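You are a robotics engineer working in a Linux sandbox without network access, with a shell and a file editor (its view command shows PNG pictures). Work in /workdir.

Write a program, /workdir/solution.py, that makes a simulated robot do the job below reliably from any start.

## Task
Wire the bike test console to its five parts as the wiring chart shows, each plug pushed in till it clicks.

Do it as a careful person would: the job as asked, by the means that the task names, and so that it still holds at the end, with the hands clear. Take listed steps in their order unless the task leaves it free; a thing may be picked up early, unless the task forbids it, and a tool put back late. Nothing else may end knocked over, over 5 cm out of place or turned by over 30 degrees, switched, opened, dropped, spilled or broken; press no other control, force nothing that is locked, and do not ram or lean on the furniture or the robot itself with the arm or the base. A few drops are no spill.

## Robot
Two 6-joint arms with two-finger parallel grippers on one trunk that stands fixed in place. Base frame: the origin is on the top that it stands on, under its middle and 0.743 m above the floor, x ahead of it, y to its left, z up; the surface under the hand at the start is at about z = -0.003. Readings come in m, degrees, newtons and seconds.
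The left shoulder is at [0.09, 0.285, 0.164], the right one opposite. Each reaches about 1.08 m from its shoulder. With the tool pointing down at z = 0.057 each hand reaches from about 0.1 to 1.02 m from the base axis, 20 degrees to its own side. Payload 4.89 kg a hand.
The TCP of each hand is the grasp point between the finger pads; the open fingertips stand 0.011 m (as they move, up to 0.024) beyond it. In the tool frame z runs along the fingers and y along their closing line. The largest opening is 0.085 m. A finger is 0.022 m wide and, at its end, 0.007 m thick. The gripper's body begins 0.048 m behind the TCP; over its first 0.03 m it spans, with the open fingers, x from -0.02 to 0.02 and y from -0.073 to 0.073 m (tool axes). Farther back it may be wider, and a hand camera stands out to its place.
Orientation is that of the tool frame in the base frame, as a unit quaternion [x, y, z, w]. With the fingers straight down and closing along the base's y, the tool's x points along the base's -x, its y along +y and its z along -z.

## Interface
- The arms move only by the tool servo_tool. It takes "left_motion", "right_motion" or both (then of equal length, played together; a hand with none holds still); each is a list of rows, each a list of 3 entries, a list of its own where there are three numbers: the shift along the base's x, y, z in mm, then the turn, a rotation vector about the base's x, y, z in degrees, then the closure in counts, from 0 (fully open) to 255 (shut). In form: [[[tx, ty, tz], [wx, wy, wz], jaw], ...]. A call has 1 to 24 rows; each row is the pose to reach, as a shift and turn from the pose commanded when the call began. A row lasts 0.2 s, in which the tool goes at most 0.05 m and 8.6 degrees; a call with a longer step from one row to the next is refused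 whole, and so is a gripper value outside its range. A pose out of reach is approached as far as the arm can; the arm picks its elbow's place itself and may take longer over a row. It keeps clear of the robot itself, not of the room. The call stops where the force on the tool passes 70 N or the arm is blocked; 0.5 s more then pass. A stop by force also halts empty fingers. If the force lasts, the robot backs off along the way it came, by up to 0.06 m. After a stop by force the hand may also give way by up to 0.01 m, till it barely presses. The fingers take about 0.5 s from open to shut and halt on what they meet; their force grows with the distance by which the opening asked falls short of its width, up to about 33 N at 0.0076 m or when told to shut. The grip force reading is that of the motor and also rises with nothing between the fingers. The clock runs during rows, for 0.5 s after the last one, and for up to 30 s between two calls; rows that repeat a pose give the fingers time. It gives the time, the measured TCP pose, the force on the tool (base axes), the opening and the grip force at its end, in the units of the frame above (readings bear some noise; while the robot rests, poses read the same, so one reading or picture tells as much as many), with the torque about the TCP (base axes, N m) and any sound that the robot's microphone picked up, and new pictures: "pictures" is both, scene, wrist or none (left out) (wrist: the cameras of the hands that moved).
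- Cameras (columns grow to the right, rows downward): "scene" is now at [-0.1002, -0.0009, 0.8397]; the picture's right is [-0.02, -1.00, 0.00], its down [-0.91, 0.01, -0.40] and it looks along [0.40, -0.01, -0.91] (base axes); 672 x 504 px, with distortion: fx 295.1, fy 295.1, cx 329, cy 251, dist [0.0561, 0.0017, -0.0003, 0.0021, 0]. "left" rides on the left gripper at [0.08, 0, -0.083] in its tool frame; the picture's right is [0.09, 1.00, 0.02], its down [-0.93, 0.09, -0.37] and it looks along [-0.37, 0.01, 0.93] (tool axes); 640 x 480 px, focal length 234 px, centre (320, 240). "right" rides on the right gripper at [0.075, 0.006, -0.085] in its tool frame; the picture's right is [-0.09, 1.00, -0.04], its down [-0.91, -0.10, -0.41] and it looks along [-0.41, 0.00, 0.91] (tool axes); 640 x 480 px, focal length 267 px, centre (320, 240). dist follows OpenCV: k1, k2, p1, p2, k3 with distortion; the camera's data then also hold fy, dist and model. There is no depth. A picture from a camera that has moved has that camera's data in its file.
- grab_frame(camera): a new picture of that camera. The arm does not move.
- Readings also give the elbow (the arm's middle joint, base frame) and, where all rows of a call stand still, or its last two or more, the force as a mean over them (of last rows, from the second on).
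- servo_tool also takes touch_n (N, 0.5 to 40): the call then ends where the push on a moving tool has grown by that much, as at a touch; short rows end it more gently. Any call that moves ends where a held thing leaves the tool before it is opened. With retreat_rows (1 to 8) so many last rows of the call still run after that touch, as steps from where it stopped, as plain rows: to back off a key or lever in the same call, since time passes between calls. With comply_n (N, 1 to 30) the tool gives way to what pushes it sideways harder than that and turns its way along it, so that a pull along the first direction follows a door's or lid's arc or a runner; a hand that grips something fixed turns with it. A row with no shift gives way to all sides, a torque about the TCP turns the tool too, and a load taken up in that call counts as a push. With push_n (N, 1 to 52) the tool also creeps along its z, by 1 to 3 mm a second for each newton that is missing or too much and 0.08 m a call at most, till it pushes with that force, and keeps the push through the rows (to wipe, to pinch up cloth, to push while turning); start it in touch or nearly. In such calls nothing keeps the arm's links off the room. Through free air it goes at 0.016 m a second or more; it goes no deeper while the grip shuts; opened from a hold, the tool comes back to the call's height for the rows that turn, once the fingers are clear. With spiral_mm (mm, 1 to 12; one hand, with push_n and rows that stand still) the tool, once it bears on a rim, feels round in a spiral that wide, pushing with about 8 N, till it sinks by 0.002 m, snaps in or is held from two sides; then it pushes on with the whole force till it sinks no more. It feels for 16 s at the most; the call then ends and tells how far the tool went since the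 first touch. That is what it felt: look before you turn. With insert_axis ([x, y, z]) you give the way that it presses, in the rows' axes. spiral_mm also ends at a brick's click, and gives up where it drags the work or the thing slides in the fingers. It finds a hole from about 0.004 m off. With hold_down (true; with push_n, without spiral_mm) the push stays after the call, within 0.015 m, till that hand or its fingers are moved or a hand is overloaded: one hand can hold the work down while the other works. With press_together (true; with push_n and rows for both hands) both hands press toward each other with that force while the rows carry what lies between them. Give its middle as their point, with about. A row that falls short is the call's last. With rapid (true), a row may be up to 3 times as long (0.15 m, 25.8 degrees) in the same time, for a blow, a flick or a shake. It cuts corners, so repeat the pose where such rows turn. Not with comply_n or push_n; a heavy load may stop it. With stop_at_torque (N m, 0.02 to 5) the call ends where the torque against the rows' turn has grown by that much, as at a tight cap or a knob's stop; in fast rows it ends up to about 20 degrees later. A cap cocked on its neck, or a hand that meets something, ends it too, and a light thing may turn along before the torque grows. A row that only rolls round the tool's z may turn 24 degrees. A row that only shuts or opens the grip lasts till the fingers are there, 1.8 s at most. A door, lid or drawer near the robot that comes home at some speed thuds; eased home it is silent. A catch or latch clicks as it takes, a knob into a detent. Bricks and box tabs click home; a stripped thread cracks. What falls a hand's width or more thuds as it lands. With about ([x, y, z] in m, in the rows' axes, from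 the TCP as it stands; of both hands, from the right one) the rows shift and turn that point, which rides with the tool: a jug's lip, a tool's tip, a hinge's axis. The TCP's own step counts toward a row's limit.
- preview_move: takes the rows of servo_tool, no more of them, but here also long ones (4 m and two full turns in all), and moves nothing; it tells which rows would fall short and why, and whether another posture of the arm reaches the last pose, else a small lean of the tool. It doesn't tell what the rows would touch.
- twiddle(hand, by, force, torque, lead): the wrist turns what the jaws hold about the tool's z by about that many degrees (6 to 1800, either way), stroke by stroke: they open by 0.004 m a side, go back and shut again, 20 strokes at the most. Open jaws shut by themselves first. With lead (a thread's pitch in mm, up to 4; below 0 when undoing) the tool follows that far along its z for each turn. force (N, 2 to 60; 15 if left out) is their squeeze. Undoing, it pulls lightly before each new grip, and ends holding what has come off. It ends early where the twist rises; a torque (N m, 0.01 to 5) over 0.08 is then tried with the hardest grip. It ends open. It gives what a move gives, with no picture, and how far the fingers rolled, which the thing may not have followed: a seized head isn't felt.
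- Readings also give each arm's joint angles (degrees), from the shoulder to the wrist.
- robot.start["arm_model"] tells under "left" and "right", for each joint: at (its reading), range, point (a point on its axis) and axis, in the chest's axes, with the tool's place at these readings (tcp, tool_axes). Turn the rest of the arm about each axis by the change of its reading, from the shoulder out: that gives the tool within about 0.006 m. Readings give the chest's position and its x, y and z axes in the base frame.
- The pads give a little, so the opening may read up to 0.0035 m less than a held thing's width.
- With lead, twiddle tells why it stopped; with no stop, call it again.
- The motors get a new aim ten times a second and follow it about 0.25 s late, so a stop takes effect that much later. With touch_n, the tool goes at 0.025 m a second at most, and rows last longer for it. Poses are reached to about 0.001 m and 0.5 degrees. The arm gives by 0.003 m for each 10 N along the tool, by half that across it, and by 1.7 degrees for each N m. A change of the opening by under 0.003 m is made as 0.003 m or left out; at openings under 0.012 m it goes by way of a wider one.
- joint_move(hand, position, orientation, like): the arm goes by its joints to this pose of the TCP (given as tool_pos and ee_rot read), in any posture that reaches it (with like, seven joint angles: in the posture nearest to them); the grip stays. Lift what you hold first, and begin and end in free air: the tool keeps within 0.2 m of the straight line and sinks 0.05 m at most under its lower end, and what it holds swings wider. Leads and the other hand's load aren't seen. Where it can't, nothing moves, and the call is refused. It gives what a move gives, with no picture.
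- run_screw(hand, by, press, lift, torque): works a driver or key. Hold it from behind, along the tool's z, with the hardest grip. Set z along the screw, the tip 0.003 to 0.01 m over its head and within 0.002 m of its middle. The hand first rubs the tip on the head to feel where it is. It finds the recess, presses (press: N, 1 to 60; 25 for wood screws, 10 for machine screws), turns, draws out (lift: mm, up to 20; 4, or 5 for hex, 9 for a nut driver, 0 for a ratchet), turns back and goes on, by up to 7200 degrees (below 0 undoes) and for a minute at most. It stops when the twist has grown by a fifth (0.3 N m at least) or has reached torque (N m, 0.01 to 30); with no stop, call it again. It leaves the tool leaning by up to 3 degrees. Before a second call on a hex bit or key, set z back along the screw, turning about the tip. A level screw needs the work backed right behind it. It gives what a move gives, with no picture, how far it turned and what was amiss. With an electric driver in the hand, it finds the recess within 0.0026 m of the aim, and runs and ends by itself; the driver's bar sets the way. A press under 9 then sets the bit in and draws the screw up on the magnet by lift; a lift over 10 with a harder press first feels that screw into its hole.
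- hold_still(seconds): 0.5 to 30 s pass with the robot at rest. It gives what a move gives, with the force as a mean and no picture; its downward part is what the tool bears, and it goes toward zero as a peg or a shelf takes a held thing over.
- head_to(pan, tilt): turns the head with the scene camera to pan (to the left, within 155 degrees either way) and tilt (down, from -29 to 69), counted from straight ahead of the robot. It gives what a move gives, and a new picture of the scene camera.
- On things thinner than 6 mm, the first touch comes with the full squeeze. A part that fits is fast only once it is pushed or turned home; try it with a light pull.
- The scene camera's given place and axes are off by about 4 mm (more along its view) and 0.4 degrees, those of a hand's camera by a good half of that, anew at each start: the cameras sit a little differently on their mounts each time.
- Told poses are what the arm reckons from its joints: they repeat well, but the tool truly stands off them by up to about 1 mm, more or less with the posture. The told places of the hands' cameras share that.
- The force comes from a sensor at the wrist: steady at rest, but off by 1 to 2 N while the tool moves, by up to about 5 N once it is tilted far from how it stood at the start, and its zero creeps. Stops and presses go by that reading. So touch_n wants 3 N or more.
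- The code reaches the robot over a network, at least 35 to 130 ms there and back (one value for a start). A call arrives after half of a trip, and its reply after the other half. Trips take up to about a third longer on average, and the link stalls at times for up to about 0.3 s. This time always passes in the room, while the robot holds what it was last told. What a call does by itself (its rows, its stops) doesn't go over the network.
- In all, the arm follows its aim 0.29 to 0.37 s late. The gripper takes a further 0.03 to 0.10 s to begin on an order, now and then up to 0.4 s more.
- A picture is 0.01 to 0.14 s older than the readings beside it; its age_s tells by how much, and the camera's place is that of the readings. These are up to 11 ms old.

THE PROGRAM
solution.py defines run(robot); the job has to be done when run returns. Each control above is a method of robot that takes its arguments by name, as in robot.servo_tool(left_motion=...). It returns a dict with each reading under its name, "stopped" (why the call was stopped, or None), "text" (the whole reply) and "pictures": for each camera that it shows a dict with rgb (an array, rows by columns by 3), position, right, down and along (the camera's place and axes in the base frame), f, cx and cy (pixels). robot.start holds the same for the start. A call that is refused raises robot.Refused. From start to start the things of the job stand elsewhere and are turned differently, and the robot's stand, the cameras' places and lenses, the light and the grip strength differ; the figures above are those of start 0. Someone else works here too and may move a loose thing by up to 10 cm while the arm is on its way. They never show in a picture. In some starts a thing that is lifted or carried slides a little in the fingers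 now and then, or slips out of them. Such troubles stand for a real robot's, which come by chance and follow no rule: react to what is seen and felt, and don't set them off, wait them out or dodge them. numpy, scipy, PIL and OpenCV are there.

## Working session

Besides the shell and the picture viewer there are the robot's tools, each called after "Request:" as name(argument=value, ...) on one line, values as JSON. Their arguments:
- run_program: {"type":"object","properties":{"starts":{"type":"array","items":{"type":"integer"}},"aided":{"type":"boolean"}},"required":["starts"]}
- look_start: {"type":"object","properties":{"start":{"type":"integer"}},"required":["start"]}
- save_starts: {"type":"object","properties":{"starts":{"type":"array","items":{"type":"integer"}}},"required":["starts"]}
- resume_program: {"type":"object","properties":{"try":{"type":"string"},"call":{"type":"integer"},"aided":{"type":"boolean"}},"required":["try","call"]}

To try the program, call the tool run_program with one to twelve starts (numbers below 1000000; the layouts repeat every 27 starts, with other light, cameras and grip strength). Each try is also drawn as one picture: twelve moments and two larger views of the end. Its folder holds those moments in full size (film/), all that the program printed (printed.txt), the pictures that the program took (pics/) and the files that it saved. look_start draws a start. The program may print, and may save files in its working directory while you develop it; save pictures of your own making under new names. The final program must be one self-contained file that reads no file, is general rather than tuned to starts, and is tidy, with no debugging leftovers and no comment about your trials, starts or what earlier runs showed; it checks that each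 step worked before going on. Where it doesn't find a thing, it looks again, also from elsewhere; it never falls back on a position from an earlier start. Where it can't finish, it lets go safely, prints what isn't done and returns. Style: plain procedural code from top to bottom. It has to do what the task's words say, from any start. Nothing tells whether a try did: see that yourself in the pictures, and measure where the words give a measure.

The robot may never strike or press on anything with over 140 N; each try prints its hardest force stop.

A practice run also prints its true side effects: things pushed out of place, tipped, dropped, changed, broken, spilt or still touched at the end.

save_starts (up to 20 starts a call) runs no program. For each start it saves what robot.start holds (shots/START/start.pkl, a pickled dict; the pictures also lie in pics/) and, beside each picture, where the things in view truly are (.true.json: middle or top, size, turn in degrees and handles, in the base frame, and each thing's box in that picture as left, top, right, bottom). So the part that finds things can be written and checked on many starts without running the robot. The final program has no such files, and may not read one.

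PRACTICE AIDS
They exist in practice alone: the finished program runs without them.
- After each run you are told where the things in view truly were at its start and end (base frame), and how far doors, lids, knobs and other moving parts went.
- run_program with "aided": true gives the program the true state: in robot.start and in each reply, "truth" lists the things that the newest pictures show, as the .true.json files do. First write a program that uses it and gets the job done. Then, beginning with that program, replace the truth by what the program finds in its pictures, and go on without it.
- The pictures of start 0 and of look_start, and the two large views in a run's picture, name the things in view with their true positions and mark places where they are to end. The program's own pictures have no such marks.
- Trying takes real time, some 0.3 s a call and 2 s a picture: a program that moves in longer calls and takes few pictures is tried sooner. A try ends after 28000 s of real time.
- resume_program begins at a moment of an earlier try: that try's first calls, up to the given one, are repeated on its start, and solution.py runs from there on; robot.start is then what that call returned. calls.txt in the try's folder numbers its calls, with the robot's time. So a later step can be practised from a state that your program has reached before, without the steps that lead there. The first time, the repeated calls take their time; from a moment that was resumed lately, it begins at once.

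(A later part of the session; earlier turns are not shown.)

```bash
cd /workdir && cat parts/60_act.py parts/70_run.py
```

```text
# ---------------------------------------------------------------- handling plugs

def holds_on(job, hand, width, squarely=False):
    """Whether the fingers have a thing of a width between them; unless squarely, also from corner to corner."""
    return 0.8 * width - 1.5 * MM < finger_gap(job, hand) < 1.35 * width + MM and not (
        squarely and abs(finger_gap(job, hand) - width) > 1.3 * MM)


def let_go(job, hand, gap):
    """Opens the fingers and lifts them off. Where a cord hangs on them, they go down again and strip it off."""
    set_gap(job, hand, gap)
    job["held"] = None
    low = job["aim"][hand]
    for back, left in ((0, 0), (0.03, 0), (0.03, 0.03), (0.03, -0.03)):
        way = [nudged(low, -back, left, 0.02), nudged(low, -back, left, 0.13)]
        if move(job, hand, way, **GENTLY) or not job["reply"]["stopped"]:
            return
        job["gap"][hand] = gap + 0.01
        move(job, hand, [nudged(low, up=0.02)], **GENTLY)


def put_down(job, hand):
    """Lays the held plug on a free place near by, or else right below."""
    held, now = job["held"], job["aim"][hand]
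    if finger_gap(job, hand) > 2 * MM:
        ground = job["overview"]
        points = ground["points"][::10, ::10].reshape(-1, 3)
        taken = np.any([lead for colour, lead in ground["leads"].items() if colour != held["colour"]], 0)
        costs = place_costs(job, ground, taken, points, held["colour"]) + np.linalg.norm(points - now[:3], axis=1)
        for point in points[np.argsort(costs)[:8]]:
            way = carrying_way(job, hand, now, pose_with(held["middle"], point, now[3], held["lean"]))
            if way:
                move(job, hand, way, **GENTLY)
                break
        now = job["aim"][hand]
        rest = np.r_[placed(now, held["middle"])[:2], job["table"][hand] + HEIGHT / 2 + 2 * MM]
        move(job, hand, [pose_with(held["middle"], rest, now[3], held["lean"])], **SOFTLY)
    let_go(job, hand, held["gap"])


def hover(job, hand, plug, hold, grip):
    """Looks at a plug again from just above its grip. Returns its pose by all looks, or None if it has been moved."""
    job["gap"][hand] = max(hold["gap"], 30 * MM)
    above = nudged(grip, up=0.055)
    if not (fly(job, hand, above, look=True) or move(job, hand, [above], look=True)):
        return None
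    pose, shares = fit_lying(job, hand, plug["views"] + [hand_view(job, hand)], plug["colour"], plug["pose"])
    return pose if shares[-1] > 0.3 or hold["step"] else None


def take(job, hand, hold, grip, highest):
    """Lowers the open fingers round a hold and shuts them, unless their tips stop higher over its underside."""
    job["gap"][hand] = hold["gap"]
    if not move(job, hand, [nudged(grip, up=20 * MM)], **GENTLY):
        return False
    unloaded = force(job, hand)[2]
    if not move(job, hand, [grip], **SOFTLY) or force(job, hand)[2] - unloaded > 4:
        short = measured(job, hand)[2] - grip[2]
        if hold["tips"] + short > hold["raised"] + highest:
            return False
        move(job, hand, [nudged(grip, up=short + MM)])
    set_gap(job, hand, 0)
    return True


def tipping_way(job, hand, plug, grip, end):
    """A way that rolls a flat-nosed plug onto its face just over the table, or None."""
    point, angle = local(grip, plug["pose"][:3]), np.clip(-1.5 * cant(plug), -52 * DEG, 52 * DEG)
    rolls = np.array([1, -1]) * angle * (-1) ** len(job["pinched"]) if abs(cant(plug)) > 70 * DEG else [angle]
    for roll in rolls:
        place = np.r_[placed(end, point)[:2], job["table"][hand] + 0.009 + 0.017 * roll ** 2]
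        tipped = pose_with(point, place, end[3], end[4], roll * np.sign(np.cos(grip[3] - plug["pose"][3])))
        way = [nudged(grip, up=0.03), nudged(tipped, up=0.02), tipped]
        if clear_of_rig(job, way, 0.03) and in_reach(job, hand, way):
            return way
    return None


def shift_plug(job, hand, ground, plug, goal, tries):
    """Lays a plug where the fingers can get at it; the more tries it has had, the farther off."""
    options = shifts(job, hand, ground, plug, min(0.03 + 0.015 * tries, 0.08), goal)
    options.sort(key=lambda shift: shift[0] + 0.1 * sum(distance(shift[1]["at"], at) < 0.012 for at in job["pinched"]))
    for _, hold, place in options[:6] + options[6:60:4]:
        turn = np.pi * (abs(wrap(hold["at"][3] - job["rail"][3])) > 110 * DEG)
        for lean, roll in np.array([(0, 0), (-15, 0), (15, 0), (-28, 0), (0, 14), (0, -14)]) * DEG:
            grip = grip_pose(job, hand, hold, lean, roll, turn)
            end = np.r_[placed(place, local(hold["at"], grip[:3])), grip[3] + wrap(place[3] - hold["at"][3]), grip[4:]]
            way = [nudged(grip, up=0.02), at_least(end, grip[2] + 0.02), nudged(end, up=2 * MM)]
            if clear_of_rig(job, [grip, end], hold["gap"]) and in_reach(job, hand, [nudged(grip, up=0.05), grip, end]):
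                job["pinched"].append(hold["at"])
                if hover(job, hand, plug, hold, grip) is None:
                    return False
                if cant(plug) and not hold["step"]:
                    way = tipping_way(job, hand, plug, grip, end) or way
                moved = take(job, hand, hold, grip, 8 * MM) and holds_on(job, hand, hold["width"])
                way = [nudged(pose, up=job["aim"][hand][2] - grip[2]) for pose in way]
                moved = moved and move(job, hand, way[:-1], **GENTLY)
                if not job["gap"][hand]:
                    move(job, hand, [nudged(job["aim"][hand], up=way[-1][2] - job["aim"][hand][2])], **SOFTLY)
                let_go(job, hand, hold["gap"] + 4 * MM)
                return moved
    return False


def in_hand(job, hand, guess):
    """How the held plug seems to sit in the fingers, told from how it was taken, and how well that fits."""
    held, pose = job["held"], measured(job, hand)
    axes = attitude(*pose[3:]) @ attitude(0, -held["lean"])
    view = dict(seen_from(hand_view(job, hand), placed(pose, held["middle"]), axes), table=held["table"])
    if held["colour"] == "white":
        shaded = sample(view["rgb"], project(view, [[[x * MM, 0, 0] for x in range(-14, 10, 2)]]))
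        view["table"] = np.median(shaded, (0, 1)) / [2.3, 2.0, 1.7]
    askew = np.interp(finger_gap(job, hand) / held["width"], [1.05, 1.2, 1.3], [0, 22 * DEG, 45 * DEG])
    fits = []
    for sunk, pitch in ((0, 0), (3, 0), (0, 12), (0, -12)):
        for roll in {askew, -askew}:
            start = np.r_[guess[:5] + [0, 0, -sunk * MM, 0, pitch * DEG], roll]
            fits.append(fit_plug([view], held["colour"], job["scale"], start, (1, 0.4, 1.5, 0.7, 4, 1 + 10 * askew),
                                 np.r_[guess[:5] * [1, 0, 1, 0, 1], roll]))
        seat, (share,) = max(fits, key=lambda fit: fit[1])
        if share > 0.6:
            break
    return seat, share


def pick_up(job, hand, plug, hold, lean):
    """Grips a plug by its sides, with the hand at a lean to it. Tells whether it sits right in the fingers."""
    pose = hover(job, hand, plug, hold, plugging_grip(job, hand, plug, hold, lean))
    if pose is None:
        return False
    hold = dict(hold, at=np.r_[placed(pose, local(plug["pose"], hold["at"][:3])), pose[3], 0, 0])
    grip, squarely = plugging_grip(job, hand, dict(plug, pose=pose), hold, lean), KINDS[plug["colour"]] == "block"
    if take(job, hand, hold, grip, 4.5 * MM) and holds_on(job, hand, hold["width"], squarely):
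        job["held"] = dict(hold, hand=hand, colour=plug["colour"], lean=lean, table=plug["views"][0]["table"],
                           middle=local(measured(job, hand), pose[:3]) * [1, 0, 1], slip=np.zeros(6))
        job["held"]["seat"], share = in_hand(job, hand, np.zeros(6))
        if share > 0.2 and np.abs(job["held"]["seat"][:3]).max() < 3.5 * MM:
            return True
    let_go(job, hand, hold["gap"])
    return False


def still_held(job, hand):
    """Measures how far the plug has slid in the fingers. Tells whether it is still fit to be pushed home."""
    held = job["held"]
    seat, share = in_hand(job, hand, held["seat"])
    slip = seat * [1, 0, 1, 0, 1, 0]
    if abs(placed(slip, [BODY, 0, 0])[2]) > 2.7 * MM or abs(slip[4]) > 8 * DEG:
        held["slip"] = slip
    return holds_on(job, hand, held["width"]) and share > 0.2 and np.abs(slip[:3]).max() < 4.5 * MM


def home_pose(job, socket, roll):
    """The hand's pose at which the held plug is fully in a socket."""
    held, yaw = job["held"], job["rail"][3]
    nose = plug_size(job, held["colour"], "nose")
    tip = held["middle"] + attitude(0, -held["lean"]) @ placed(held["slip"], [BODY * job["scale"] / 2 + nose, 0, 0])
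    bottom = job["sockets"][held["hand"]][socket] + nose * heading(yaw)[0]
    return pose_with(tip, bottom, yaw, held["lean"] - held["slip"][4], roll)


def wiggle(job, hand):
    """Rocks a plug that binds in its socket, keeping up the push. Tells whether it clicked."""
    aim, held = job["aim"][hand], job["held"]
    mouth = held["middle"] + attitude(0, -held["lean"]) @ [BODY / 2 + 4 * MM, 0, 0]
    lag = np.r_[measured(job, hand)[:3] - aim[:3], 0, 0, 0]
    for yaw, lean in np.array([(0, 5), (0, -5), (3, 0), (-3, 0), (0, 0)]) * DEG:
        rocked = pose_with(mouth, placed(aim, mouth), aim[3] + yaw, aim[4] + lean, aim[5])
        if clear_of_rig(job, [rocked + lag], held["width"], 0) or not (yaw or lean):
            move(job, hand, [rocked], pressing=True)
            if heard(job, CLICK):
                return True
    return False


def push(job, hand, home, nose, out):
    """Pushes the held plug home from so far out, giving way sideways. Tells whether it clicked, missed or stuck."""
    axes, unloaded = attitude(home[3]), force(job, hand)
    aim, clicked, binding = nudged(home, ahead=2.5 * MM - out), False, 27
    for _ in range(18):
        move(job, hand, [aim], pace=2.6 * MM, pressing=True)
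        load = (force(job, hand) - unloaded) @ axes
        short = (home[:3] - measured(job, hand)[:3]) @ axes[:, 0]
        if clicked and (-load[0] > 22 or (-load[0] > 12 and short < MM)):
            break
        clicked = clicked or heard(job, CLICK)
        if not clicked and short > nose - 2.2 * MM and -load[0] > 11:
            return "missed"
        if -load[0] > 50 or short < -4 * MM or job["reply"]["stopped"]:
            break
        if not clicked and -load[0] > binding:
            clicked, binding = wiggle(job, hand), binding + 12
        aim = nudged(job["aim"][hand], 2.5 * MM, *np.clip(load[1:] / 5, -1, 1) * MM)
    move(job, hand, [np.r_[measured(job, hand)[:3], job["aim"][hand][3:]]], pace=5 * MM, pressing=True)
    return "clicked" if clicked else "stuck"


def insert(job, hand, home, nose):
    """Pushes the held plug into the socket, feeling round for it if need be. Tells whether it clicked."""
    for left, up in ((0, 0), (0, 1.8), (0, -1.8), (1.8, 0), (-1.8, 0), (0, 3.6), (0, -3.6)):
        trial = nudged(home, 0, left * MM, up * MM)
        before = nudged(trial, ahead=-nose - 4 * MM)
        move(job, hand, [before], pace=8 * MM)
        outcome = push(job, hand, trial, nose, nose)
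        if outcome == "clicked":
            return True
        move(job, hand, [before], pace=5 * MM)
        if outcome == "stuck" or finger_gap(job, hand) < 8 * MM:
            break
    move(job, hand, [nudged(home, ahead=-nose - 16 * MM)], pace=5 * MM)
    return False


def deliver(job, hand, step, roll):
    """Carries the held plug to its socket and pushes it home, or else lays it down. Tells whether it clicked."""
    held, socket = job["held"], step["socket"]
    nose = plug_size(job, held["colour"], "nose")
    before = nudged(home_pose(job, socket, roll), ahead=-nose - 16 * MM)
    way = plugging_way(job, hand, job["aim"][hand], before, step)
    if way and move(job, hand, way + [before], look=True, **GENTLY) and still_held(job, hand):
        home = home_pose(job, socket, roll)
        if clear_of_rig(job, [home], held["width"], 0) and insert(job, hand, home, nose):
            job["seated"][socket] = roll
            let_go(job, hand, finger_gap(job, hand) + 9 * MM)
            return True
    put_down(job, hand)
    return False


def look_at_seats(job, sockets):
    """A hand near some sockets, and the plugs that it sees in them; it looks again at any that don't seem home."""
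    hand = max(job["sockets"], key=lambda hand: SIDE[hand] * job["places"][sockets[0] % 5 + 5])
    heights = (0.14, 0.17, 0.2, 0.23)
    view = look_from(job, hand, on_rail(job, -0.05, job["places"][sockets].mean(), 0), heights, -15 * DEG)
    plugs = [seated_plug(job, hand, view, socket) for socket in sockets]
    for i, socket in enumerate(sockets):
        for behind in (-0.09, -0.03):
            if plugs[i] is None or plugs[i]["out"] > PROUD:
                view = look_from(job, hand, on_rail(job, behind, job["places"][socket], 0), heights, -15 * DEG)
                plugs[i] = seated_plug(job, hand, view, socket) or plugs[i]
    return hand, plugs


def grip_seated(job, hand, plug, socket):
    """Grips a plug that is in a socket. Tells whether it is held."""
    hold = dict(body_hold(job, hand, plug, play=9 * MM), roll=job["seated"].pop(socket))
    leans = [lean for lean in np.array([8, 15, 22]) * DEG
             if clear_of_rig(job, [plugging_grip(job, hand, plug, hold, lean)], hold["gap"])]
    gripped = bool(leans) and pick_up(job, hand, plug, hold, leans[0])
    job["seated"][socket] = hold["roll"]
    return gripped


def check_seats(job):
    """Looks whether the plugs are still in their sockets, and pushes home those that stand out."""
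    job["popped"], job["loose"] = False, []
    for group in (range(5), (5, 6), (7, 8, 9)):
        sockets = [socket for socket in group if socket in job["seated"]]
        if not sockets:
            continue
        hand, plugs = look_at_seats(job, sockets)
        for socket, plug in zip(sockets, plugs):
            if plug is None:
                del job["seated"][socket]
            elif plug["out"] > PROUD:
                job["loose"].append(socket)
                if grip_seated(job, hand, plug, socket):
                    home = nudged(job["aim"][hand], ahead=plug["out"])
                    push(job, hand, home, plug_size(job, plug["colour"], "nose"), plug["out"])
                    let_go(job, hand, job["held"]["gap"])
        park(job, hand)


def redo_lead(job, colour):
    """Unplugs the one seated end of a lead whose other end can't be had, and draws the lead out by it."""
    socket = next(socket for socket in job["seated"] if job["colours"][socket] == colour)
    hand, (plug,) = look_at_seats(job, [socket])
    if plug is None:
        del job["seated"][socket]
    elif sight_socket(job, hand, socket % 5 + 5) and grip_seated(job, hand, plug, socket):
        move(job, hand, [nudged(job["aim"][hand], ahead=-30 * MM)], pace=2.5 * MM)
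        if holds_on(job, hand, job["held"]["width"]):
            del job["seated"][socket]
            deliver(job, hand, {"socket": socket % 5 + 5, "draw": True}, 0.0)
        else:
            let_go(job, hand, job["held"]["gap"])
    park(job, hand)


# ---------------------------------------------------------------- the order of the work

def open_sockets(job, colour):
    """The sockets that a lead has yet to be plugged into, from left to right."""
    sockets = [i for i in range(10) if job["colours"][i] == colour and i not in job["seated"]]
    return sorted(sockets, key=lambda i: -job["places"][i])


def opposed(job, first, second):
    """Whether two leads go to opposite ends of the rail. Such leads are too short to be hooked into each other."""
    return np.prod([job["places"][job["colours"].index(colour) + 5] for colour in (first, second)]) < 0


def setbacks(job, colour, place):
    return sum(past == colour and distance(there, place) < 0.02 for past, there in job["setbacks"])


def overview(job):
    """The head camera's map of the table, with where each lead lies and where its loose plugs seem to be."""
    view = make_view(job["robot"].grab_frame(camera="scene")["pictures"]["scene"])
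    ground = table_map(job, view, on_rail(job, -0.17, 0, HEIGHT / 2)[:3], (0.25, 0.6), 2 * MM)
    ground["spots"] = {colour: plug_spots(ground, colour, job["scale"]) for colour in KINDS if open_sockets(job, colour)}
    ground["leads"] = {}
    for colour, cover in ground["cover"].items():
        rims = ndimage.binary_dilation(ground["cover"]["red"] + ground["cover"]["yellow"] > 0.3, iterations=2)
        labels, _ = ndimage.label((cover > 0.3) & ~(rims & (colour == "white")), np.ones((3, 3)))
        ground["leads"][colour] = (np.bincount(labels.ravel()) > 40)[labels] & (labels > 0)
    return ground


def lead_curve(first, second):
    """Roughly how a cord lies between two ends (behind, left): as half an ellipse toward the robot."""
    second = first + (second - first) * min(1, 0.9 * CORD / (distance(first, second) + MM))
    depth = np.sqrt(max(0.05 ** 2, 2 * (CORD / np.pi) ** 2 - distance(first, second) ** 2 / 4))
    turns = np.linspace(0, np.pi, 40)[:, None]
    return (first + second) / 2 + (first - second) / 2 * np.cos(turns) - [depth, 0] * np.sin(turns)


def rate_step(job, loose, colour, pose, socket):
    """A step that takes a loose plug to a socket, with the trouble that it would meet and make."""
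    ground, sockets = job["overview"], open_sockets(job, colour)
    begun = [job["colours"][i] for i in job["seated"]]
    reach = ndimage.binary_dilation(ground["leads"][colour], iterations=3)
    rivals = [other for other, lead in ground["leads"].items() if opposed(job, colour, other) and (reach & lead).any()]
    fingers = placed(pose, [[x * MM, y * MM, 0] for x in range(-14, 9, 3) for y in range(-16, 17, 2)])
    cost = 0.7 * any(on_map(ground, lead * 1.0, fingers).max() > 0.5
                     for other, lead in ground["leads"].items() if other != colour)
    cost += 8 * any(len(open_sockets(job, other)) == 1 and colour not in begun[begun.index(other):] for other in rivals)
    ends = np.array([[-0.04, job["places"][i]] for i in (socket, (socket + 5) % 10)])
    curves, draw = [], False
    if len(sockets) == 1 or any(open_sockets(job, other) for other in rivals):
        curves.append((lead_curve(*ends), True))
    if len(sockets) == 2:
        mates = [local(job["rail"], there[:3])[:2] for other, there in loose if other == colour and there is not pose]
        mate = mates[0] if mates else ends[1]
        middle = local(job["rail"], np.vstack([ground["points"][reach], pose[:3]]).mean(0))[:2]
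        side = np.linalg.det([mate - middle, local(job["rail"], pose[:3])[:2] - middle])
        twisted = not mates or socket != sockets[int(side < 0)] or (ends[0, 1] - mate[1]) * side < 0
        draw = twisted or any(other in begun for other in rivals)
        cost += 2 * twisted + draw * (0.5 if socket >= 5 else 30) + 3 * (not mates)
        curves.append((lead_curve(ends[0], np.array([-0.13, ends[1, 1]]) if draw else mate - [0.024, 0]), False))
    for other, there in loose:
        point, burdens = local(job["rail"], there[:3])[:2], [0]
        for curve, final in curves if other != colour else ():
            near = np.linalg.norm(curve - point, axis=1).min()
            curve = curve[curve[:, 1].argsort()]
            inside = point[0] > np.interp(point[1], curve[:, 1], curve[:, 0], left=1, right=1)
            hooked = final * opposed(job, colour, other) * (10 if other in begun else 1.5)
            burdens.append(np.clip(2 - near / 0.02, 0, 1) * (1.5 if final else 0.8) + inside * (0.4 * final + hooked))
        cost += max(burdens)
    return {"cost": cost, "colour": colour, "pose": pose, "socket": socket, "draw": draw}


def next_step(job):
    """Looks over the table and picks the plug to do next; where one isn't seen, a place to look for it."""
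    job["overview"] = overview(job)
    spots = job["overview"]["spots"]
    loose = [(colour, pose) for colour in spots for _, pose in spots[colour][:len(open_sockets(job, colour))]]
    steps = [rate_step(job, loose, colour, pose, socket) for colour, pose in loose for socket in open_sockets(job, colour)]
    for colour in spots:
        sockets = open_sockets(job, colour)
        known = min([step["cost"] for step in steps if step["colour"] == colour], default=0)
        places = [(13 - score, pose) for score, pose in spots[colour][len(sockets):]]
        places += [(15, on_rail(job, behind, left, HEIGHT / 2)) for behind in (-0.07, -0.19) for left in (0, 0.3, -0.3)]
        steps += [{"cost": known + cost, "colour": colour, "pose": pose, "socket": max(sockets),
                   "draw": len(sockets) == 2} for cost, pose in places]
    return min(steps, key=lambda step: step["cost"] + setbacks(job, step["colour"], step["pose"]) ** 2)


def pick_hand(job, step):
    """The hand that can take a plug to its socket, else one that can at least shift it."""
    middle = (step["pose"][1] + on_rail(job, 0, job["places"][step["socket"]], 0)[1]) / 2
    hands = sorted(job["sockets"], key=lambda hand: -SIDE[hand] * middle,
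                   reverse=setbacks(job, step["colour"], step["pose"]) % 3 == 2)
    holds = {hand: body_hold(job, hand, step) for hand in hands}
    for hand in hands:
        if plugging_plan(job, hand, step, holds[hand], step):
            return hand
    return next((hand for hand in hands if in_reach(job, hand, [grip_pose(job, hand, holds[hand], 0)])), hands[0])


def work_on(job, hand, step):
    """Plugs in the plug of a step, or lays it free if it can't be taken as it lies. Tells whether it is in."""
    colour, place = step["colour"], step["pose"]
    if not sight_socket(job, hand, step["socket"]):
        return False
    for _ in range(3):
        ground = look_down(job, hand, place)
        plugs = [plug for plug in ground["plugs"] if plug["colour"] == colour]
        if not plugs:
            return False
        plug = min(plugs, key=lambda plug: distance(plug["pose"], place) - 0.03 * plug["share"])
        if distance(plug["pose"], place) < 0.04:
            break
        place = plug["pose"]
    look_aside(job, hand, ground, plug)
    for socket in open_sockets(job, colour):
        if np.linalg.norm(placed(plug["pose"], [BODY / 2 + 4 * MM, 0, 0]) - job["sockets"][hand][socket]) < 9 * MM:
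            job["seated"][socket], job["popped"] = 0.0, True
            return True
    tries = setbacks(job, colour, place)
    hold = plugging_hold(job, hand, ground, plug, 5 + 25 * min(tries, 2))
    flat = dict(plug, pose=plug["pose"] * [1, 1, 1, 1, 0, 0])
    plan = plugging_plan(job, hand, plug if hold else flat, hold or body_hold(job, hand, flat), step)
    if hold and plan and tries % 3 != 2:
        return pick_up(job, hand, plug, hold, plan["lean"]) and deliver(job, hand, step, plan["roll"])
    goal = None if plan else on_rail(job, -0.11, job["places"][step["socket"]] / 2, 0)[:3]
    shift_plug(job, hand, ground, plug, goal, tries)
    return False


def wire_up(job):
    for hand in HANDS:
        park(job, hand)
    if not find_rig(job):
        return
    for hand in HANDS:
        prepare(job, hand)
    for _ in range(60 if job["sockets"] else 0):
        if len(job["seated"]) < 10:
            step = next_step(job)
            hand, colour = pick_hand(job, step), step["colour"]
            plugged = work_on(job, hand, step)
            park(job, hand)
            job["setbacks"].append((colour, step["pose"]))
            stalled = len(open_sockets(job, colour)) == 1 and [past for past, _ in job["setbacks"]].count(colour) >= 5
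            if stalled and not plugged:
                redo_lead(job, colour)
            if stalled or plugged:
                job["setbacks"] = [setback for setback in job["setbacks"] if setback[0] != colour]
        if job["popped"] or len(job["seated"]) == 10:
            check_seats(job)
            job["checks"] += len(job["seated"]) == 10
            if len(job["seated"]) == 10 and (not job["loose"] or job["checks"] >= 3):
                return


def run(robot):
    job = {"robot": robot, "reply": robot.start, "gap": dict.fromkeys(HANDS, WIDE), "mount": {}, "surveys": {},
           "sockets": {}, "sighted": {}, "table": {}, "places": SOCKET_PLACES.copy(), "colours": None, "walls": [],
           "seated": {}, "loose": [], "setbacks": [], "pinched": [], "held": None, "popped": False, "checks": 0}
    job["aim"] = {hand: measured(job, hand) for hand in HANDS}
    try:
        wire_up(job)
    except robot.Refused as refusal:
        print("The robot refused a move:", refusal)
        if job["held"]:
            put_down(job, job["held"]["hand"])
        for hand in HANDS:
            let_go(job, hand, max(job["gap"][hand], 25 * MM))
    if job["colours"] is None:
        print("Not done: the rail and its chart were not found, so nothing is wired.")
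        return
    missing = [socket for socket in range(10) if socket not in job["seated"] or socket in job["loose"]]
    for socket in missing:
        print(f"Not done: the {job['colours'][socket]} lead is not home in {'its part' if socket >= 5 else 'the console'}.")
    if not missing:
        print("All ten plugs clicked and are seen in their sockets.")
```

```bash
cd /workdir && cat parts/42_find.py && cat t30.py && cat tail.py && cat pics.py && cat replay.py
```

```text
def plug_size(job, colour, measure):
    return SHAPES[KINDS[colour]][measure] * job["scale"]


def follow_cord(ground, colour, plug_pose):
    """Poses every 5 mm along a lead's cord, from a plug on as far as the cord can be followed."""
    bends, curls = np.meshgrid(np.arange(-30, 31, 5) * DEG, np.arange(-20, 21, 5) * DEG, indexing="ij")
    turns = bends[..., None] + curls[..., None] * np.arange(-1, 11) / 3
    cover = cv2.GaussianBlur(ground["cover"][colour], (0, 0), 1.3)
    trail, unseen = [np.r_[placed(plug_pose, [-20 * MM, 0, 0]), plug_pose[3], 0, 0]], 0
    while len(trail) < 70 and unseen < 4:
        yaws = trail[-1][3] + turns
        probes = trail[-1][:3] - np.cumsum(np.stack([np.cos(yaws), np.sin(yaws), 0 * yaws], -1), 2) * 5 * MM / 3
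        scores = on_map(ground, cover, probes).mean(2) - 0.5 * (bends ** 2 + curls ** 2)
        best = np.unravel_index(scores.argmax(), scores.shape)
        trail.append(np.r_[probes[best][2], yaws[best][1], 0, 0])
        unseen = unseen + 1 if on_map(ground, cover, probes[best])[2] < 0.25 else 0
    return np.array(trail[:len(trail) - unseen])


def look_from(job, hand, spot, heights, lean):
    """A view of a hand's camera from over a spot on the table, at the first height that is clear of the rig."""
    job["gap"][hand] = WIDE
    poses = [nudged(np.r_[spot[:2], job["table"][hand], job["rail"][3], lean, 0], 0.075 + 0.09 * lean, up=height)
             for height in heights]
    fly(job, hand, next((pose for pose in poses if clear_of_rig(job, [pose], WIDE, 0.012)), poses[-1]), look=True)
    return hand_view(job, hand)


def look_down(job, hand, place):
    """Maps the table round a place from above and measures the loose plugs there, with their cords."""
    centre = np.r_[place[:2], job["table"][hand] + HEIGHT * job["scale"] / 2] - 0.06 * heading(job["rail"][3])[0]
    view = look_from(job, hand, (centre + 2 * place[:3]) / 3, (0.16, 0.19, 0.23), -15 * DEG)
    ground = table_map(job, view, centre, (0.19, 0.27), MM)
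    ground["plugs"] = []
    for colour in KINDS:
        for score, spot in plug_spots(ground, colour, job["scale"]) if open_sockets(job, colour) else ():
            plug = {"colour": colour, "pose": spot, "share": 0.0, "score": score}
            for turn in (0, 15, -15, 180):
                pose, (share,) = fit_plug([view], colour, job["scale"], spot + [0, 0, 0, turn * DEG, 0, 0],
                                          (10, 10, 0.7, 15, 2, 1))
                if share > plug["share"]:
                    plug.update(pose=pose, share=share)
                if share > 0.8 or score + share < 0.8:
                    break
            if plug["share"] + score > 1.1:
                ground["plugs"].append(dict(plug, trail=follow_cord(ground, colour, plug["pose"])))
    ground["plugs"].sort(key=lambda plug: -plug["share"] - plug["score"])
    ranks = [[other["colour"] for other in ground["plugs"][:i]].count(plug["colour"])
             for i, plug in enumerate(ground["plugs"])]
    ground["plugs"] = [plug for rank, plug in zip(ranks, ground["plugs"])
                       if rank < len(open_sockets(job, plug["colour"]))]
    return ground


def look_aside(job, hand, ground, plug):
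    """Measures a plug from a second side, which tells how high it lies and how it is tipped."""
    first, camera = plug["pose"], ground["view"]["position"]
    spots = [placed(first, [0, 0.09 * side, 0]) for side in (1, -1)]
    spot = min(spots, key=lambda spot: distance(spot, on_rail(job, -0.13, 0.9 * local(job["rail"], first[:3])[1], 0)))
    plug["views"] = [ground["view"], look_from(job, hand, spot, (0.11, 0.16, 0.19, 0.23), -15 * DEG)]
    best = 0.3 + 0.7 * plug["share"]
    for rise, pitch in ((0, 0), (5, 0), (5, 15), (5, -15), (12, 0), (12, 25), (12, -25), (22, 0)):
        guess = np.r_[first[:3] + (camera - first[:3]) * rise * MM / (camera[2] - first[2]), first[3], pitch * DEG, 0]
        pose, shares = fit_plug(plug["views"], plug["colour"], job["scale"], guess, (5, 5, 4, 8, 8, 8))
        if sum(shares) - 0.01 * rise > best and shares[1] > 0.3:
            best, plug["pose"] = sum(shares) - 0.01 * rise, pose
        if best > 1.5:
            break
    plug["pose"], _ = fit_lying(job, hand, plug["views"], plug["colour"], plug["pose"])


def seated_plug(job, hand, view, socket):
    """The plug that a view shows in a socket, with how far it stands out, or None if there is none."""
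    colour = job["colours"][socket]
    home = nudged(np.r_[job["sockets"][hand][socket], job["rail"][3], 0, job["seated"][socket]],
                  ahead=-BODY * job["scale"] / 2)
    probes = placed(home, [[[x * MM, 0, HEIGHT / 2] for x in range(-12, 12, 2)]])
    if tint((sample(view["rgb"], project(view, probes)) + 4) / (view["table"] + 4), colour)[1].mean() < 0.25:
        return None
    fits = [fit_plug([view], colour, job["scale"], nudged(home, ahead=-out * MM), (3, 3, 0.1, 0.5, 0.5, 3))
            for out in (0, 4, 8)]
    pose, (share,) = max(fits, key=lambda fit: fit[1][0] - 20 * distance(fit[0], home))
    pose = pose if share > 0.45 else home
    return {"colour": colour, "pose": pose, "out": -local(home, pose[:3])[0], "views": [view]}


from replay import *
import numpy as np,sys,glob,io,contextlib
def ph(G,r,job,hand,ground,plug,*a):
    trail=plug['trail'][:30,:3]; res=[]
    if len(trail)>1:
        line=trail[:-1,None]+np.linspace(0,1,5)[:,None]*np.diff(trail,axis=0)[:,None]
        for c in {job['colours'][s] for s in job['seated']}-{plug['colour']}:
            u=np.flatnonzero(G['on_map'](ground,ground['cover'][c],line).max(1)>.6)
            if len(u): res.append(f"{c[0]}{2-len(G['open_sockets'](job,c))}@{u[0]+1}")
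    st['p']=(res,len(trail),len(G['open_sockets'](job,plug['colour'])))
def dl(G,r,job,hand,step,*a):
    n0=G['_J']['n0']; stops=sum(bool(q.get('stopped')) for _,_,q in G['_LOG'][n0:])
    if st.get('p') and (st['p'][0] or stops): out.append(f"{run[2:3]}_{run[9:]} {n0} {step.get('colour','redo')[0]}{step['socket']}{'D'*bool(step['draw'])} {st['p']} {r} {stops or ''}")
    st['p']=None
out=[]
for d in sorted(glob.glob('runs/01[45]*'))[int(sys.argv[1])::2]:
    run=d[5:]; st={}
    with contextlib.redirect_stdout(io.StringIO()): replay(run,2000,{'plugging_hold':ph,'deliver':dl})
print('\n'.join(out))


# ==== development harness ====
import pickle as _pk, traceback as _tb, time as _tm
np.set_printoptions(precision=1, suppress=True, linewidth=200, floatmode="fixed")
_LOG, _OUT, _J = [], [], {}
def _say(*a):
    r = _J.get("job", {}).get("reply", {})
    _OUT.append(f"[{len(_LOG)} t{r.get('clock', 0):.0f}] " + " ".join(str(x) for x in a))
    if _J.get("echo"): print(_OUT[-1])
class _Rec:
    def __init__(s, robot): s.r = robot; s.start = robot.start; s.Refused = robot.Refused
    def __getattr__(s, name):
        def call(**kw):
            r = getattr(s.r, name)(**kw)
            q = dict(r); q["pictures"] = {c: dict(p, rgb=cv2.imencode(".png", np.asarray(p["rgb"], np.uint8))[1]) for c, p in (r.get("pictures") or {}).items()}
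            _LOG.append((name, kw, q))
            if r.get("truth") and r.get("pictures"): _J["truth"] = r["truth"]
            heard = re.findall(r"heard:.*", r.get("text", ""))
            if r.get("stopped") or [h for h in heard if "snap" not in h]: _say("  !!", name, str(r.get("stopped"))[:150], heard)
            return r
        return call
def _rl(job, p): return np.r_[local(job["rail"], p[:3]) / MM, wrap(p[3] - job["rail"][3]) / DEG, np.array(p[4:]) / DEG]
def _sp(p): return np.r_[p[:3] / MM, p[3:] / DEG]
def _terr(job, colour, p):
    T = [t for t in _J.get("truth", []) if t["name"] == colour + " plug"]
    if not T or p is None: return ""
    c = placed(p, [plug_size(job, colour, "nose") / 2, 0, 0]); t = min(T, key=lambda t: np.linalg.norm(c - t["centre"]))
    return f"err {(c - t['centre']) @ attitude(p[3]) / MM} tilt {t.get('tilt')}"
def _wrap(name, after):
    if name not in globals(): return
    f = globals()[name]
    def g(*a, **k):
        if isinstance(a[0], dict) and "robot" in a[0]: _J["job"] = a[0]
        n = len(_LOG); r = f(*a, **k); _J["n0"] = n
        try: after(r, *a, **k)
        except Exception as e: _say("harness", name, repr(e))
        return r
    globals()[name] = g
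def _push(r, job, hand, home, nose, *a):
    A = attitude(home[3]); s = ""
    for n, kw, q in _LOG[_J["n0"]:]:
        d = (np.array(q[hand + "_tool_pos"]) - home[:3]) @ A / MM; F = np.array(q[hand + "_contact_force"]) @ A
        s += f" {d[0]:.1f}/{-F[0]:.0f}" + ("*" if "snap" in q["text"] else "")
    _say("    push", r, s, "side", d[1:], F[1:])
def _held(r, job, hand, *a):
    pose = measured(job, hand); s = ""; held = job["held"]
    S = job["sockets"][hand]; i = np.linalg.norm(S - pose[:3], axis=1).argmin()
    h = hole_in(hand_view(job, hand), S[i], job["rail"][3], SOCKET_KINDS[i], 3 * MM)
    if h is not None: s = f"hole {((h - S[i]) @ attitude(job['rail'][3]) / MM)[1:]}"
    p = np.r_[placed(pose, held["middle"]), pose[3], pose[4] - held["lean"], pose[5]]
    _say("    held", r, _sp(held["seat"])[[0, 2, 4]], "->", _sp(_J["ih"][0])[[0, 2, 4]], round(_J["ih"][1], 2), "SLIP" * bool(held["slip"].any()), _terr(job, held["colour"], p), s)
def _ip(job, p): return np.round(_rl(job, p)[[0, 1, 3]]).astype(int).tolist()
def _zpr(job, h, p): return np.r_[(p[2] - job["table"][h]) / MM, p[4:] / DEG]
_wrap("fit_plug", lambda r, *a, **k: _J.update(share=r[1]))
_wrap("in_hand", lambda r, *a, **k: _J.update(ih=r))
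_wrap("rail_in", lambda r, *a: _say("rail", _sp(r[0]), round(float(r[1]), 2)))
_wrap("chart_in", lambda r, *a: r is None and _say("chart", r))
_wrap("mount_error", lambda r, *a: _say("mount", _sp(r[0]), round(r[1], 2)))
_wrap("fit_sockets", lambda r, job, h: _say("sockets", h, r, _sp(job["rail"])[:4], round(job.get("scale", 0), 3), job["sighted"].get(h)))
_wrap("pick_hand", lambda r, job, s: _say("NEXT", s["colour"], _ip(job, s["pose"]), "->", s["socket"], r, "DRAW" * bool(s["draw"]), round(float(s["cost"]), 1)))
_wrap("look_down", lambda r, job, h, p: _say("  look", [(q["colour"][0], *_ip(job, q["pose"]), round(float(q["share"]), 2)) for q in r["plugs"] if distance(q["pose"], p) < 0.05]))
_wrap("plugging_hold", lambda r, job, h, g, plug, *a: r is None and _say("  no room", _zpr(job, h, plug["pose"])))
_wrap("hover", lambda r, job, h, plug, hold, grip: _say("    hover", None if r is None else _zpr(job, h, r), np.round(_J["share"], 2).tolist(), _terr(job, plug["colour"], r)))
_wrap("take", lambda r, job, h, hold, grip, *a: _say("    take", r, "lean", round(grip[4] / DEG), "step", hold["step"], "w/gap/tips", np.array([hold["width"], hold["gap"], hold["tips"]]) / MM, "read", round(finger_gap(job, h) / MM, 1)))
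_wrap("pick_up", lambda r, job, *a: r or _say("    pick_up failed", _J.get("ih") and (_sp(_J["ih"][0]), _J["ih"][1])))
_wrap("still_held", _held)
_wrap("push", _push)
_wrap("shift_plug", lambda r, job, h, g, plug, goal, tries: _say("  SHIFT", r, "goal" * (goal is not None), "to", _ip(job, job["aim"][h])))
_wrap("tip_over", lambda r, *a: _say("  TIP", r))
_wrap("redo_lead", lambda r, job, c: _say("REDO", c))
_wrap("deliver", lambda r, *a: _say("  PLUG", r))
_wrap("look_at_seats", lambda r, job, ss: _say("seats", r[0], {s: p and round(float(p["out"]) / MM, 1) for s, p in zip(ss, r[1])}))
_run = run
def run(robot):
    try: _run(_Rec(robot))
    except Exception: _say(_tb.format_exc()); print("CRASH", _tb.format_exc()[-300:])
    if _J.get("echo") is None:
        open("trace.txt", "w").write("\n".join(_OUT) + "\n")
        _pk.dump(({k: v for k, v in robot.start.items() if k != "pictures"}, _LOG), open("log.pkl", "wb"))
import sys,pickle,cv2,numpy as np
# usage: pics.py run cols scale n|a-b ...   (call numbers as in trace.txt)
st,log=pickle.load(open(f'runs/{sys.argv[1]}/log.pkl','rb')); cols,sc=int(sys.argv[2]),float(sys.argv[3]); ims=[]
for a in sys.argv[4:]:
    a=[int(x) for x in a.split('-')]
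    for n in range(a[0],min(len(log),a[-1])+1):
        for c,p in log[n-1][2]['pictures'].items():
            im=cv2.imdecode(p['rgb'],1)[...,::-1]
            im=im[150:420,155:515] if c=='scene' else im[::-1,::-1]
            im=cv2.resize(im,(int(640*sc),int(480*sc)),interpolation=cv2.INTER_CUBIC if sc>=1 or c=='scene' else cv2.INTER_AREA); cv2.putText(im,f'{n} {c}',(4,14),0,0.5,(0,255,255),1); ims.append(im)
while len(ims)%cols: ims.append(ims[0]*0)
cv2.imwrite('view/a.png',np.vstack([np.hstack(ims[i:i+cols]) for i in range(0,len(ims),cols)]))
import pickle,sys,os
def replay(run_name,upto,hooks={},source=None):
    """Re-runs a logged try offline; hooks: name -> f(G,result,*args)."""
    G={}; exec(open(source or f'runs/{run_name}/solution.py').read(),G); G['_J']['echo']=False
    st,log=pickle.load(open(f'runs/{run_name}/log.pkl','rb')); cv2=G['cv2']
    class End(BaseException): pass
    class R:
        start=dict(st,pictures={}); Refused=type('Refused',(Exception,),{}); n=0
        def __getattr__(s,name):
            def call(**kw):
                if R.n>=min(upto,len(log)): raise End
                n,k,q=log[R.n]; R.n+=1
                if n!=name: print('diverged at',R.n,n,name); raise End
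                G['_LOG'].append(log[R.n-1])
                if q.get('truth') and q['pictures']: G['_J']['truth']=q['truth']
                return dict(q,pictures={c:dict(p,rgb=cv2.imdecode(p['rgb'],1)) for c,p in q['pictures'].items()})
            return call
    for name,f in hooks.items():
        def mk(orig,f):
            def g(*a,**k): r=orig(*a,**k); f(G,r,*a); return r
            return g
        G[name]=mk(G[name],f)
    try: G['_run'](R())
    except End: pass
    return G
```

```bash
cd /workdir && python3 pics.py runs/016_start36 3 0.7 445-449 2>&1 | tail -3; cat runs/016_start36/printed.txt | head -30
```

```text
    st,log=pickle.load(open(f'runs/{sys.argv[1]}/log.pkl','rb')); cols,sc=int(sys.argv[2]),float(sys.argv[3]); ims=[]
                       ~~~~^^^^^^^^^^^^^^^^^^^^^^^^^^^^^^^^^^^^
FileNotFoundError: [Errno 2] No such file or directory: 'runs/runs/016_start36/log.pkl'
[8, -30, -40] [0.3136, 0.0654, 0.0249] [1.4, -2.4, 2.5] True
[0, 0, -1] [0.3148, 0.0634, 0.0256] [2.1, -5.8, 0.6] True
[0, 0, 60] [0.3135, 0.0638, 0.0637] [3.0, -6.7, -1.0] True
[0, 0, 60] [0.3149, 0.0631, 0.0742] [3.9, -7.2, -1.7] True
```

```bash
cd /workdir && python3 -c "
import cv2,numpy as np
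ims=[cv2.imread(f'runs/016_start36/pics/{n}_left.png')[::-1,::-1] for n in (445,447,448,449)]
cv2.imwrite('view/a.png',np.vstack([np.hstack(ims[:2]),np.hstack(ims[2:])]))"; sed -n 1,200p runs/015_start36/trace.txt | awk -F'[][ ]' '$2>=330 && $2<=450' | cut -c1-220
```

```text
[338 t536]     push clicked  -10.7/0 -9.2/5 -6.9/4 -5.4/11 -4.2/13 -3.9/19 -0.4/14* 0.1/22 -0.3/2 side [-0.1 -0.7] [-0.0 -0.6]
[341 t544]   PLUG True
[345 t547] NEXT blue [-58, -72, -175] -> 6 right DRAW 1.2
[346 t552]   look [('b', -42, -73, -11, 0.69)]
[347 t554]   no room [ 4.5 -0.0  0.0]
[349 t557]     hover [ 6.1 -0.0 -0.0] [0.74, 0.67, 0.74] err [-0.3  1.4  1.7] tilt 90
[352 t563]     take True lean 0 step 24 w/gap/tips [ 3.5 14.0  0.5] read 0.0
[356 t572]   SHIFT False goal to [-150, 5, -23]
[360 t575] NEXT blue [-58, -72, -175] -> 6 right DRAW 1.2
[361 t580]   look [('b', -42, -73, -12, 0.71)]
[362 t582]   no room [ 4.7 -0.0  0.0]
[364 t585]     hover [ 5.1 -0.0 -0.0] [0.81, 0.7, 0.0] err [0.3 2.0 0.6] tilt 90
[367 t592]     take True lean 0 step 27 w/gap/tips [ 3.5 14.0  0.5] read 0.0
[371 t600]   SHIFT False goal to [-165, 9, -8]
[377 t604] NEXT blue [-126, -110, -25] -> 6 left DRAW 2.5
[378 t609]   look [('b', -127, -109, -25, 0.99)]
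[384 t614]     hover [ 6.2 -0.0 -0.0] [1.0, 0.96, 0.84] err [ 0.3  0.3 -0.3] tilt 87
[387 t620]     take True lean 15 step 0 w/gap/tips [12.8 23.8  1.0] read 12.7
[392 t626]   !! servo_tool stopped in row 6 (left hand): the force on the tool changed by as much as was asked; the commanded pose now lies on the row's line, as far along as th []
[394 t628]   !! servo_tool stopped in row 4 (left hand): the force on the tool changed by as much as was asked; the commanded pose now lies on the row's line, as far along as th []
[398 t638]   !! servo_tool stopped in row 16 (left hand): the force on the tool changed by as much as was asked; the commanded pose now lies on the row's line, as far along as t []
[400 t644]   !! servo_tool stopped in row 3 (left hand): the force on the tool changed by as much as was asked; the commanded pose now lies on the row's line, as far along as th []
[402 t647]   !! servo_tool stopped in row 3 (left hand): the force on the tool changed by as much as was asked; the commanded pose now lies on the row's line, as far along as th []
[404 t649]   !! servo_tool stopped in row 4 (left hand): the force on the tool changed by as much as was asked; the commanded pose now lies on the row's line, as far along as th []
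[405 t651]   PLUG False
[406 t651]   !! servo_tool stopped in row 5 (left hand): the force on the tool passed its limit at 94 N (the readings are from after the stop); the commanded pose is now the mea []
[407 t654]   !! servo_tool stopped in row 3 (left hand): the force on the tool passed its limit at 85 N (the readings are from after the stop); the commanded pose is now the mea []
[413 t658] NEXT blue [-126, -36, -17] -> 6 left DRAW 3.2
[414 t662]   look [('b', -127, -35, -13, 0.8)]
[415 t664]   no room [6.6 0.0 0.0]
[421 t668]     hover [6.4 0.0 0.0] [0.8, 0.86, 0.28] err [0.7 0.0 0.9] tilt 90
[424 t674]     take True lean 0 step 7 w/gap/tips [ 3.5 14.0  0.5] read 3.1
[429 t687]   SHIFT True  to [-170, -58, 9]
[435 t690] NEXT blue [-114, -72, -25] -> 6 left DRAW 2.5
[436 t695]   look [('b', -117, -70, -22, 0.99)]
[442 t700]     hover [ 6.5 -0.0 -0.0] [1.0, 0.97, 0.84] err [0.2 0.1 0.0] tilt 88
[445 t706]     take True lean 15 step 0 w/gap/tips [12.8 23.8  1.0] read 12.7
[449 t706]   !! servo_tool stopped in row 24 (left hand): the force on the tool changed by as much as was asked; the commanded pose now lies on the row's line, as far along as t []
```

View /workdir/view/a.png

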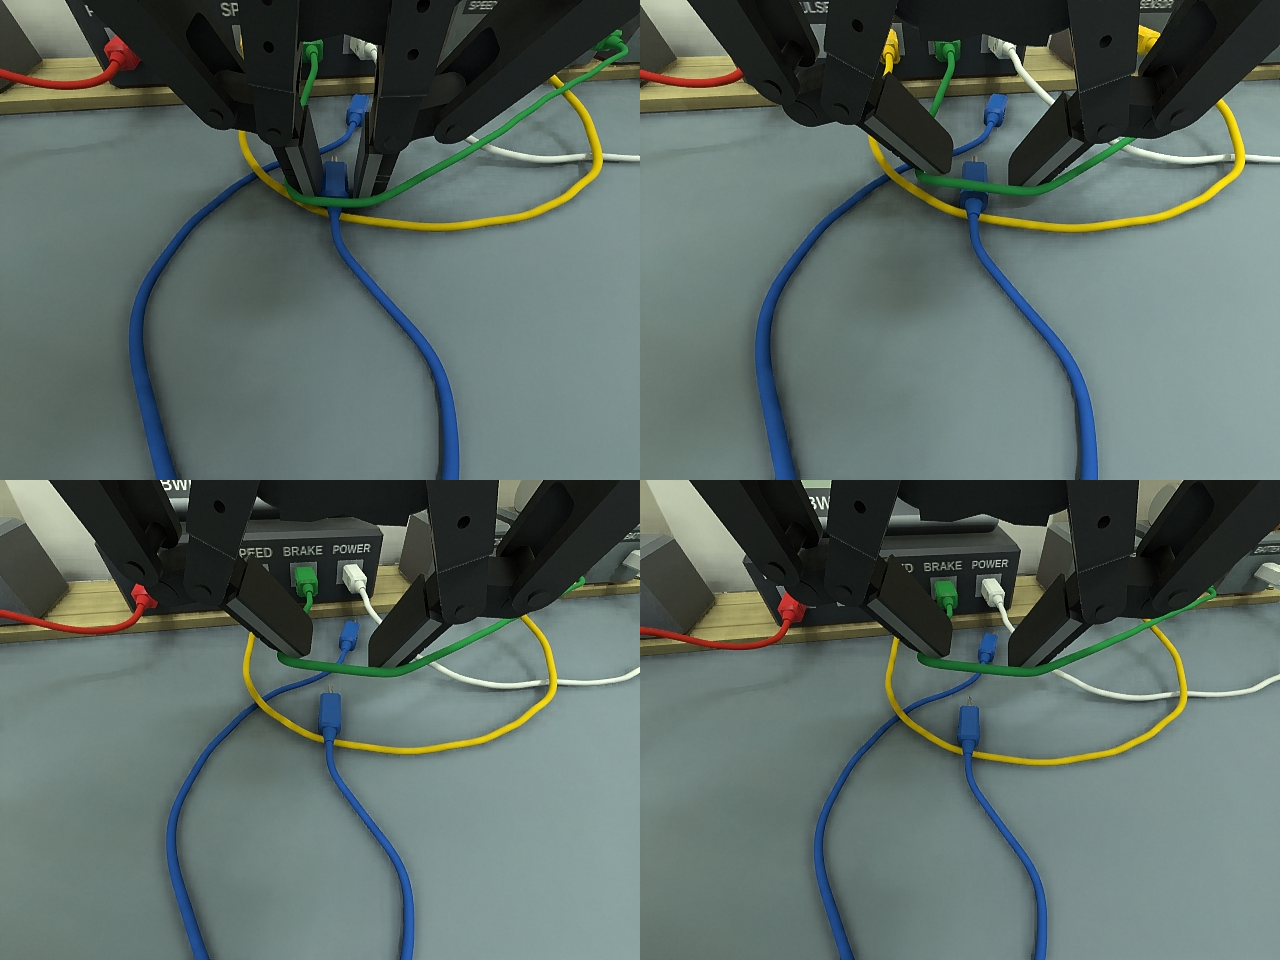

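```bash
cd /workdir && for d in runs/01[45]*; do echo "== $d $(grep -c NEXT $d/trace.txt) steps"; grep -B7 "PLUG False" $d/trace.txt | grep -E "NEXT|!!|PLUG False|held|push" | cut -c1-110; done | head -80
```

```text
== runs/014_start0 15 steps
== runs/014_start10 11 steps
== runs/014_start2 15 steps
[194 t332] NEXT green [-88, 138, -26] -> 8 right DRAW 1.3
[209 t356]   !! servo_tool stopped in row 13 (right hand): the force on the tool changed by as much as was ask
[215 t377]   PLUG False
== runs/014_start3 18 steps
== runs/014_start5 15 steps
== runs/014_start8 17 steps
== runs/015_start28 12 steps
== runs/015_start31 14 steps
== runs/015_start33 19 steps
== runs/015_start34 24 steps
[498 t810] NEXT blue [-108, -36, 6] -> 6 left DRAW 0.5
[513 t832]   !! servo_tool stopped in row 12 (left hand): the force on the tool changed by as much as was aske
[516 t836]   !! servo_tool stopped in row 23 (left hand): the force on the tool changed by as much as was aske
[519 t850]   PLUG False
== runs/015_start36 29 steps
[392 t626]   !! servo_tool stopped in row 6 (left hand): the force on the tool changed by as much as was asked
[394 t628]   !! servo_tool stopped in row 4 (left hand): the force on the tool changed by as much as was asked
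[398 t638]   !! servo_tool stopped in row 16 (left hand): the force on the tool changed by as much as was aske
[400 t644]   !! servo_tool stopped in row 3 (left hand): the force on the tool changed by as much as was asked
[402 t647]   !! servo_tool stopped in row 3 (left hand): the force on the tool changed by as much as was asked
[404 t649]   !! servo_tool stopped in row 4 (left hand): the force on the tool changed by as much as was asked
[405 t651]   PLUG False
[449 t706]   !! servo_tool stopped in row 24 (left hand): the force on the tool changed by as much as was aske
[451 t712]   !! servo_tool stopped in row 4 (left hand): the force on the tool changed by as much as was asked
[455 t723]   !! servo_tool stopped in row 14 (left hand): the force on the tool changed by as much as was aske
[457 t728]   !! servo_tool stopped in row 3 (left hand): the force on the tool changed by as much as was asked
[459 t730]   !! servo_tool stopped in row 3 (left hand): the force on the tool changed by as much as was asked
[461 t732]   !! servo_tool stopped in row 4 (left hand): the force on the tool changed by as much as was asked
[462 t735]   PLUG False
== runs/015_start38 12 steps
== runs/015_start39 14 steps
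[337 t538] NEXT green [-80, 188, -27] -> 8 right DRAW 6.2
[360 t563]   !! servo_tool stopped in row 22 (right hand): the force on the tool changed by as much as was ask
[366 t580]   !! servo_tool stopped in row 19 (right hand): the force on the tool changed by as much as was ask
[369 t595]   PLUG False
== runs/015_start40 16 steps
[414 t710]   !! servo_tool stopped in row 4 (right hand): the force on the tool changed by as much as was aske
[416 t711]   !! servo_tool stopped in row 7 (right hand): the force on the tool changed by as much as was aske
[420 t722]   !! servo_tool stopped in row 10 (right hand): the force on the tool changed by as much as was ask
[422 t726]   !! servo_tool stopped in row 9 (right hand): the force on the tool changed by as much as was aske
[424 t730]   !! servo_tool stopped in row 6 (right hand): the force on the tool changed by as much as was aske
[427 t741]   PLUG False
== runs/015_start57 20 steps
[420 t681] NEXT blue [-134, 8, 32] -> 6 left DRAW 0.5
[442 t715]   !! servo_tool stopped in row 14 (left hand): the force on the tool changed by as much as was aske
[447 t723]   !! servo_tool stopped in row 13 (left hand): the force on the tool changed by as much as was aske
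[450 t735]   PLUG False
[485 t772] NEXT blue [-92, 274, 32] -> 6 left DRAW 0.5
[501 t794]   !! servo_tool stopped in row 12 (left hand): the force on the tool changed by as much as was aske
[503 t797]   !! servo_tool stopped in row 4 (left hand): the force on the tool changed by as much as was asked
[507 t809]   PLUG False
== runs/015_start62 15 steps
```

```bash
cd /workdir && python3 pics.py 015_start36 3 0.65 345-347 377-392 && grep -n "NEXT" runs/015_start36/trace.txt | cut -c1-90
```

```text
6:[27 t42] NEXT red [-188, 338, -2] -> 5 left  0.0
11:[49 t77] NEXT red [-144, 274, -47] -> 5 left  0.0
18:[80 t125] NEXT yellow [-82, -272, -32] -> 2 right  0.0
25:[114 t181] NEXT white [-56, -232, -25] -> 9 right  0.0
33:[146 t231] NEXT green [-124, 106, -17] -> 8 right  0.1
40:[180 t292] NEXT red [-106, 226, -85] -> 0 left  0.3
48:[217 t349] NEXT white [-52, -188, 28] -> 4 right  3.0
55:[246 t394] NEXT yellow [-100, -292, -85] -> 7 right  4.4
61:[265 t424] NEXT yellow [-72, -310, -77] -> 7 right  4.1
66:[285 t461] NEXT yellow [-50, -194, -17] -> 7 right  3.8
73:[315 t502] NEXT green [-76, 44, 58] -> 3 left  6.1
80:[345 t547] NEXT blue [-58, -72, -175] -> 6 right DRAW 1.2
86:[360 t575] NEXT blue [-58, -72, -175] -> 6 right DRAW 1.2
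92:[377 t604] NEXT blue [-126, -110, -25] -> 6 left DRAW 2.5
105:[413 t658] NEXT blue [-126, -36, -17] -> 6 left DRAW 3.2
111:[435 t690] NEXT blue [-114, -72, -25] -> 6 left DRAW 2.5
124:[470 t741] NEXT blue [-102, -18, -2] -> 6 left DRAW 1.2
130:[492 t775] NEXT blue [-168, -12, -2] -> 6 left DRAW 2.5
137:[532 t853] NEXT blue [-118, 98, -70] -> 1 left  0.0
144:[552 t888] NEXT blue [-112, 66, -77] -> 1 left  0.0
150:[570 t921] NEXT blue [-82, 58, -70] -> 1 left  0.0
157:[590 t955] NEXT blue [-112, 44, -85] -> 1 left  0.0
164:[610 t989] NEXT blue [-84, 54, -77] -> 1 left  0.0
184:[687 t1144] NEXT blue [-124, 94, -77] -> 1 left  0.0
191:[707 t1177] NEXT blue [-94, 104, -62] -> 1 left  0.0
197:[727 t1212] NEXT blue [-118, 84, -85] -> 1 left  0.0
203:[747 t1246] NEXT blue [-150, 52, -100] -> 1 left  0.0
210:[767 t1282] NEXT blue [-162, 28, -100] -> 1 left  0.0
228:[822 t1406] NEXT blue [-170, 96, -85] -> 1 left  0.0
```

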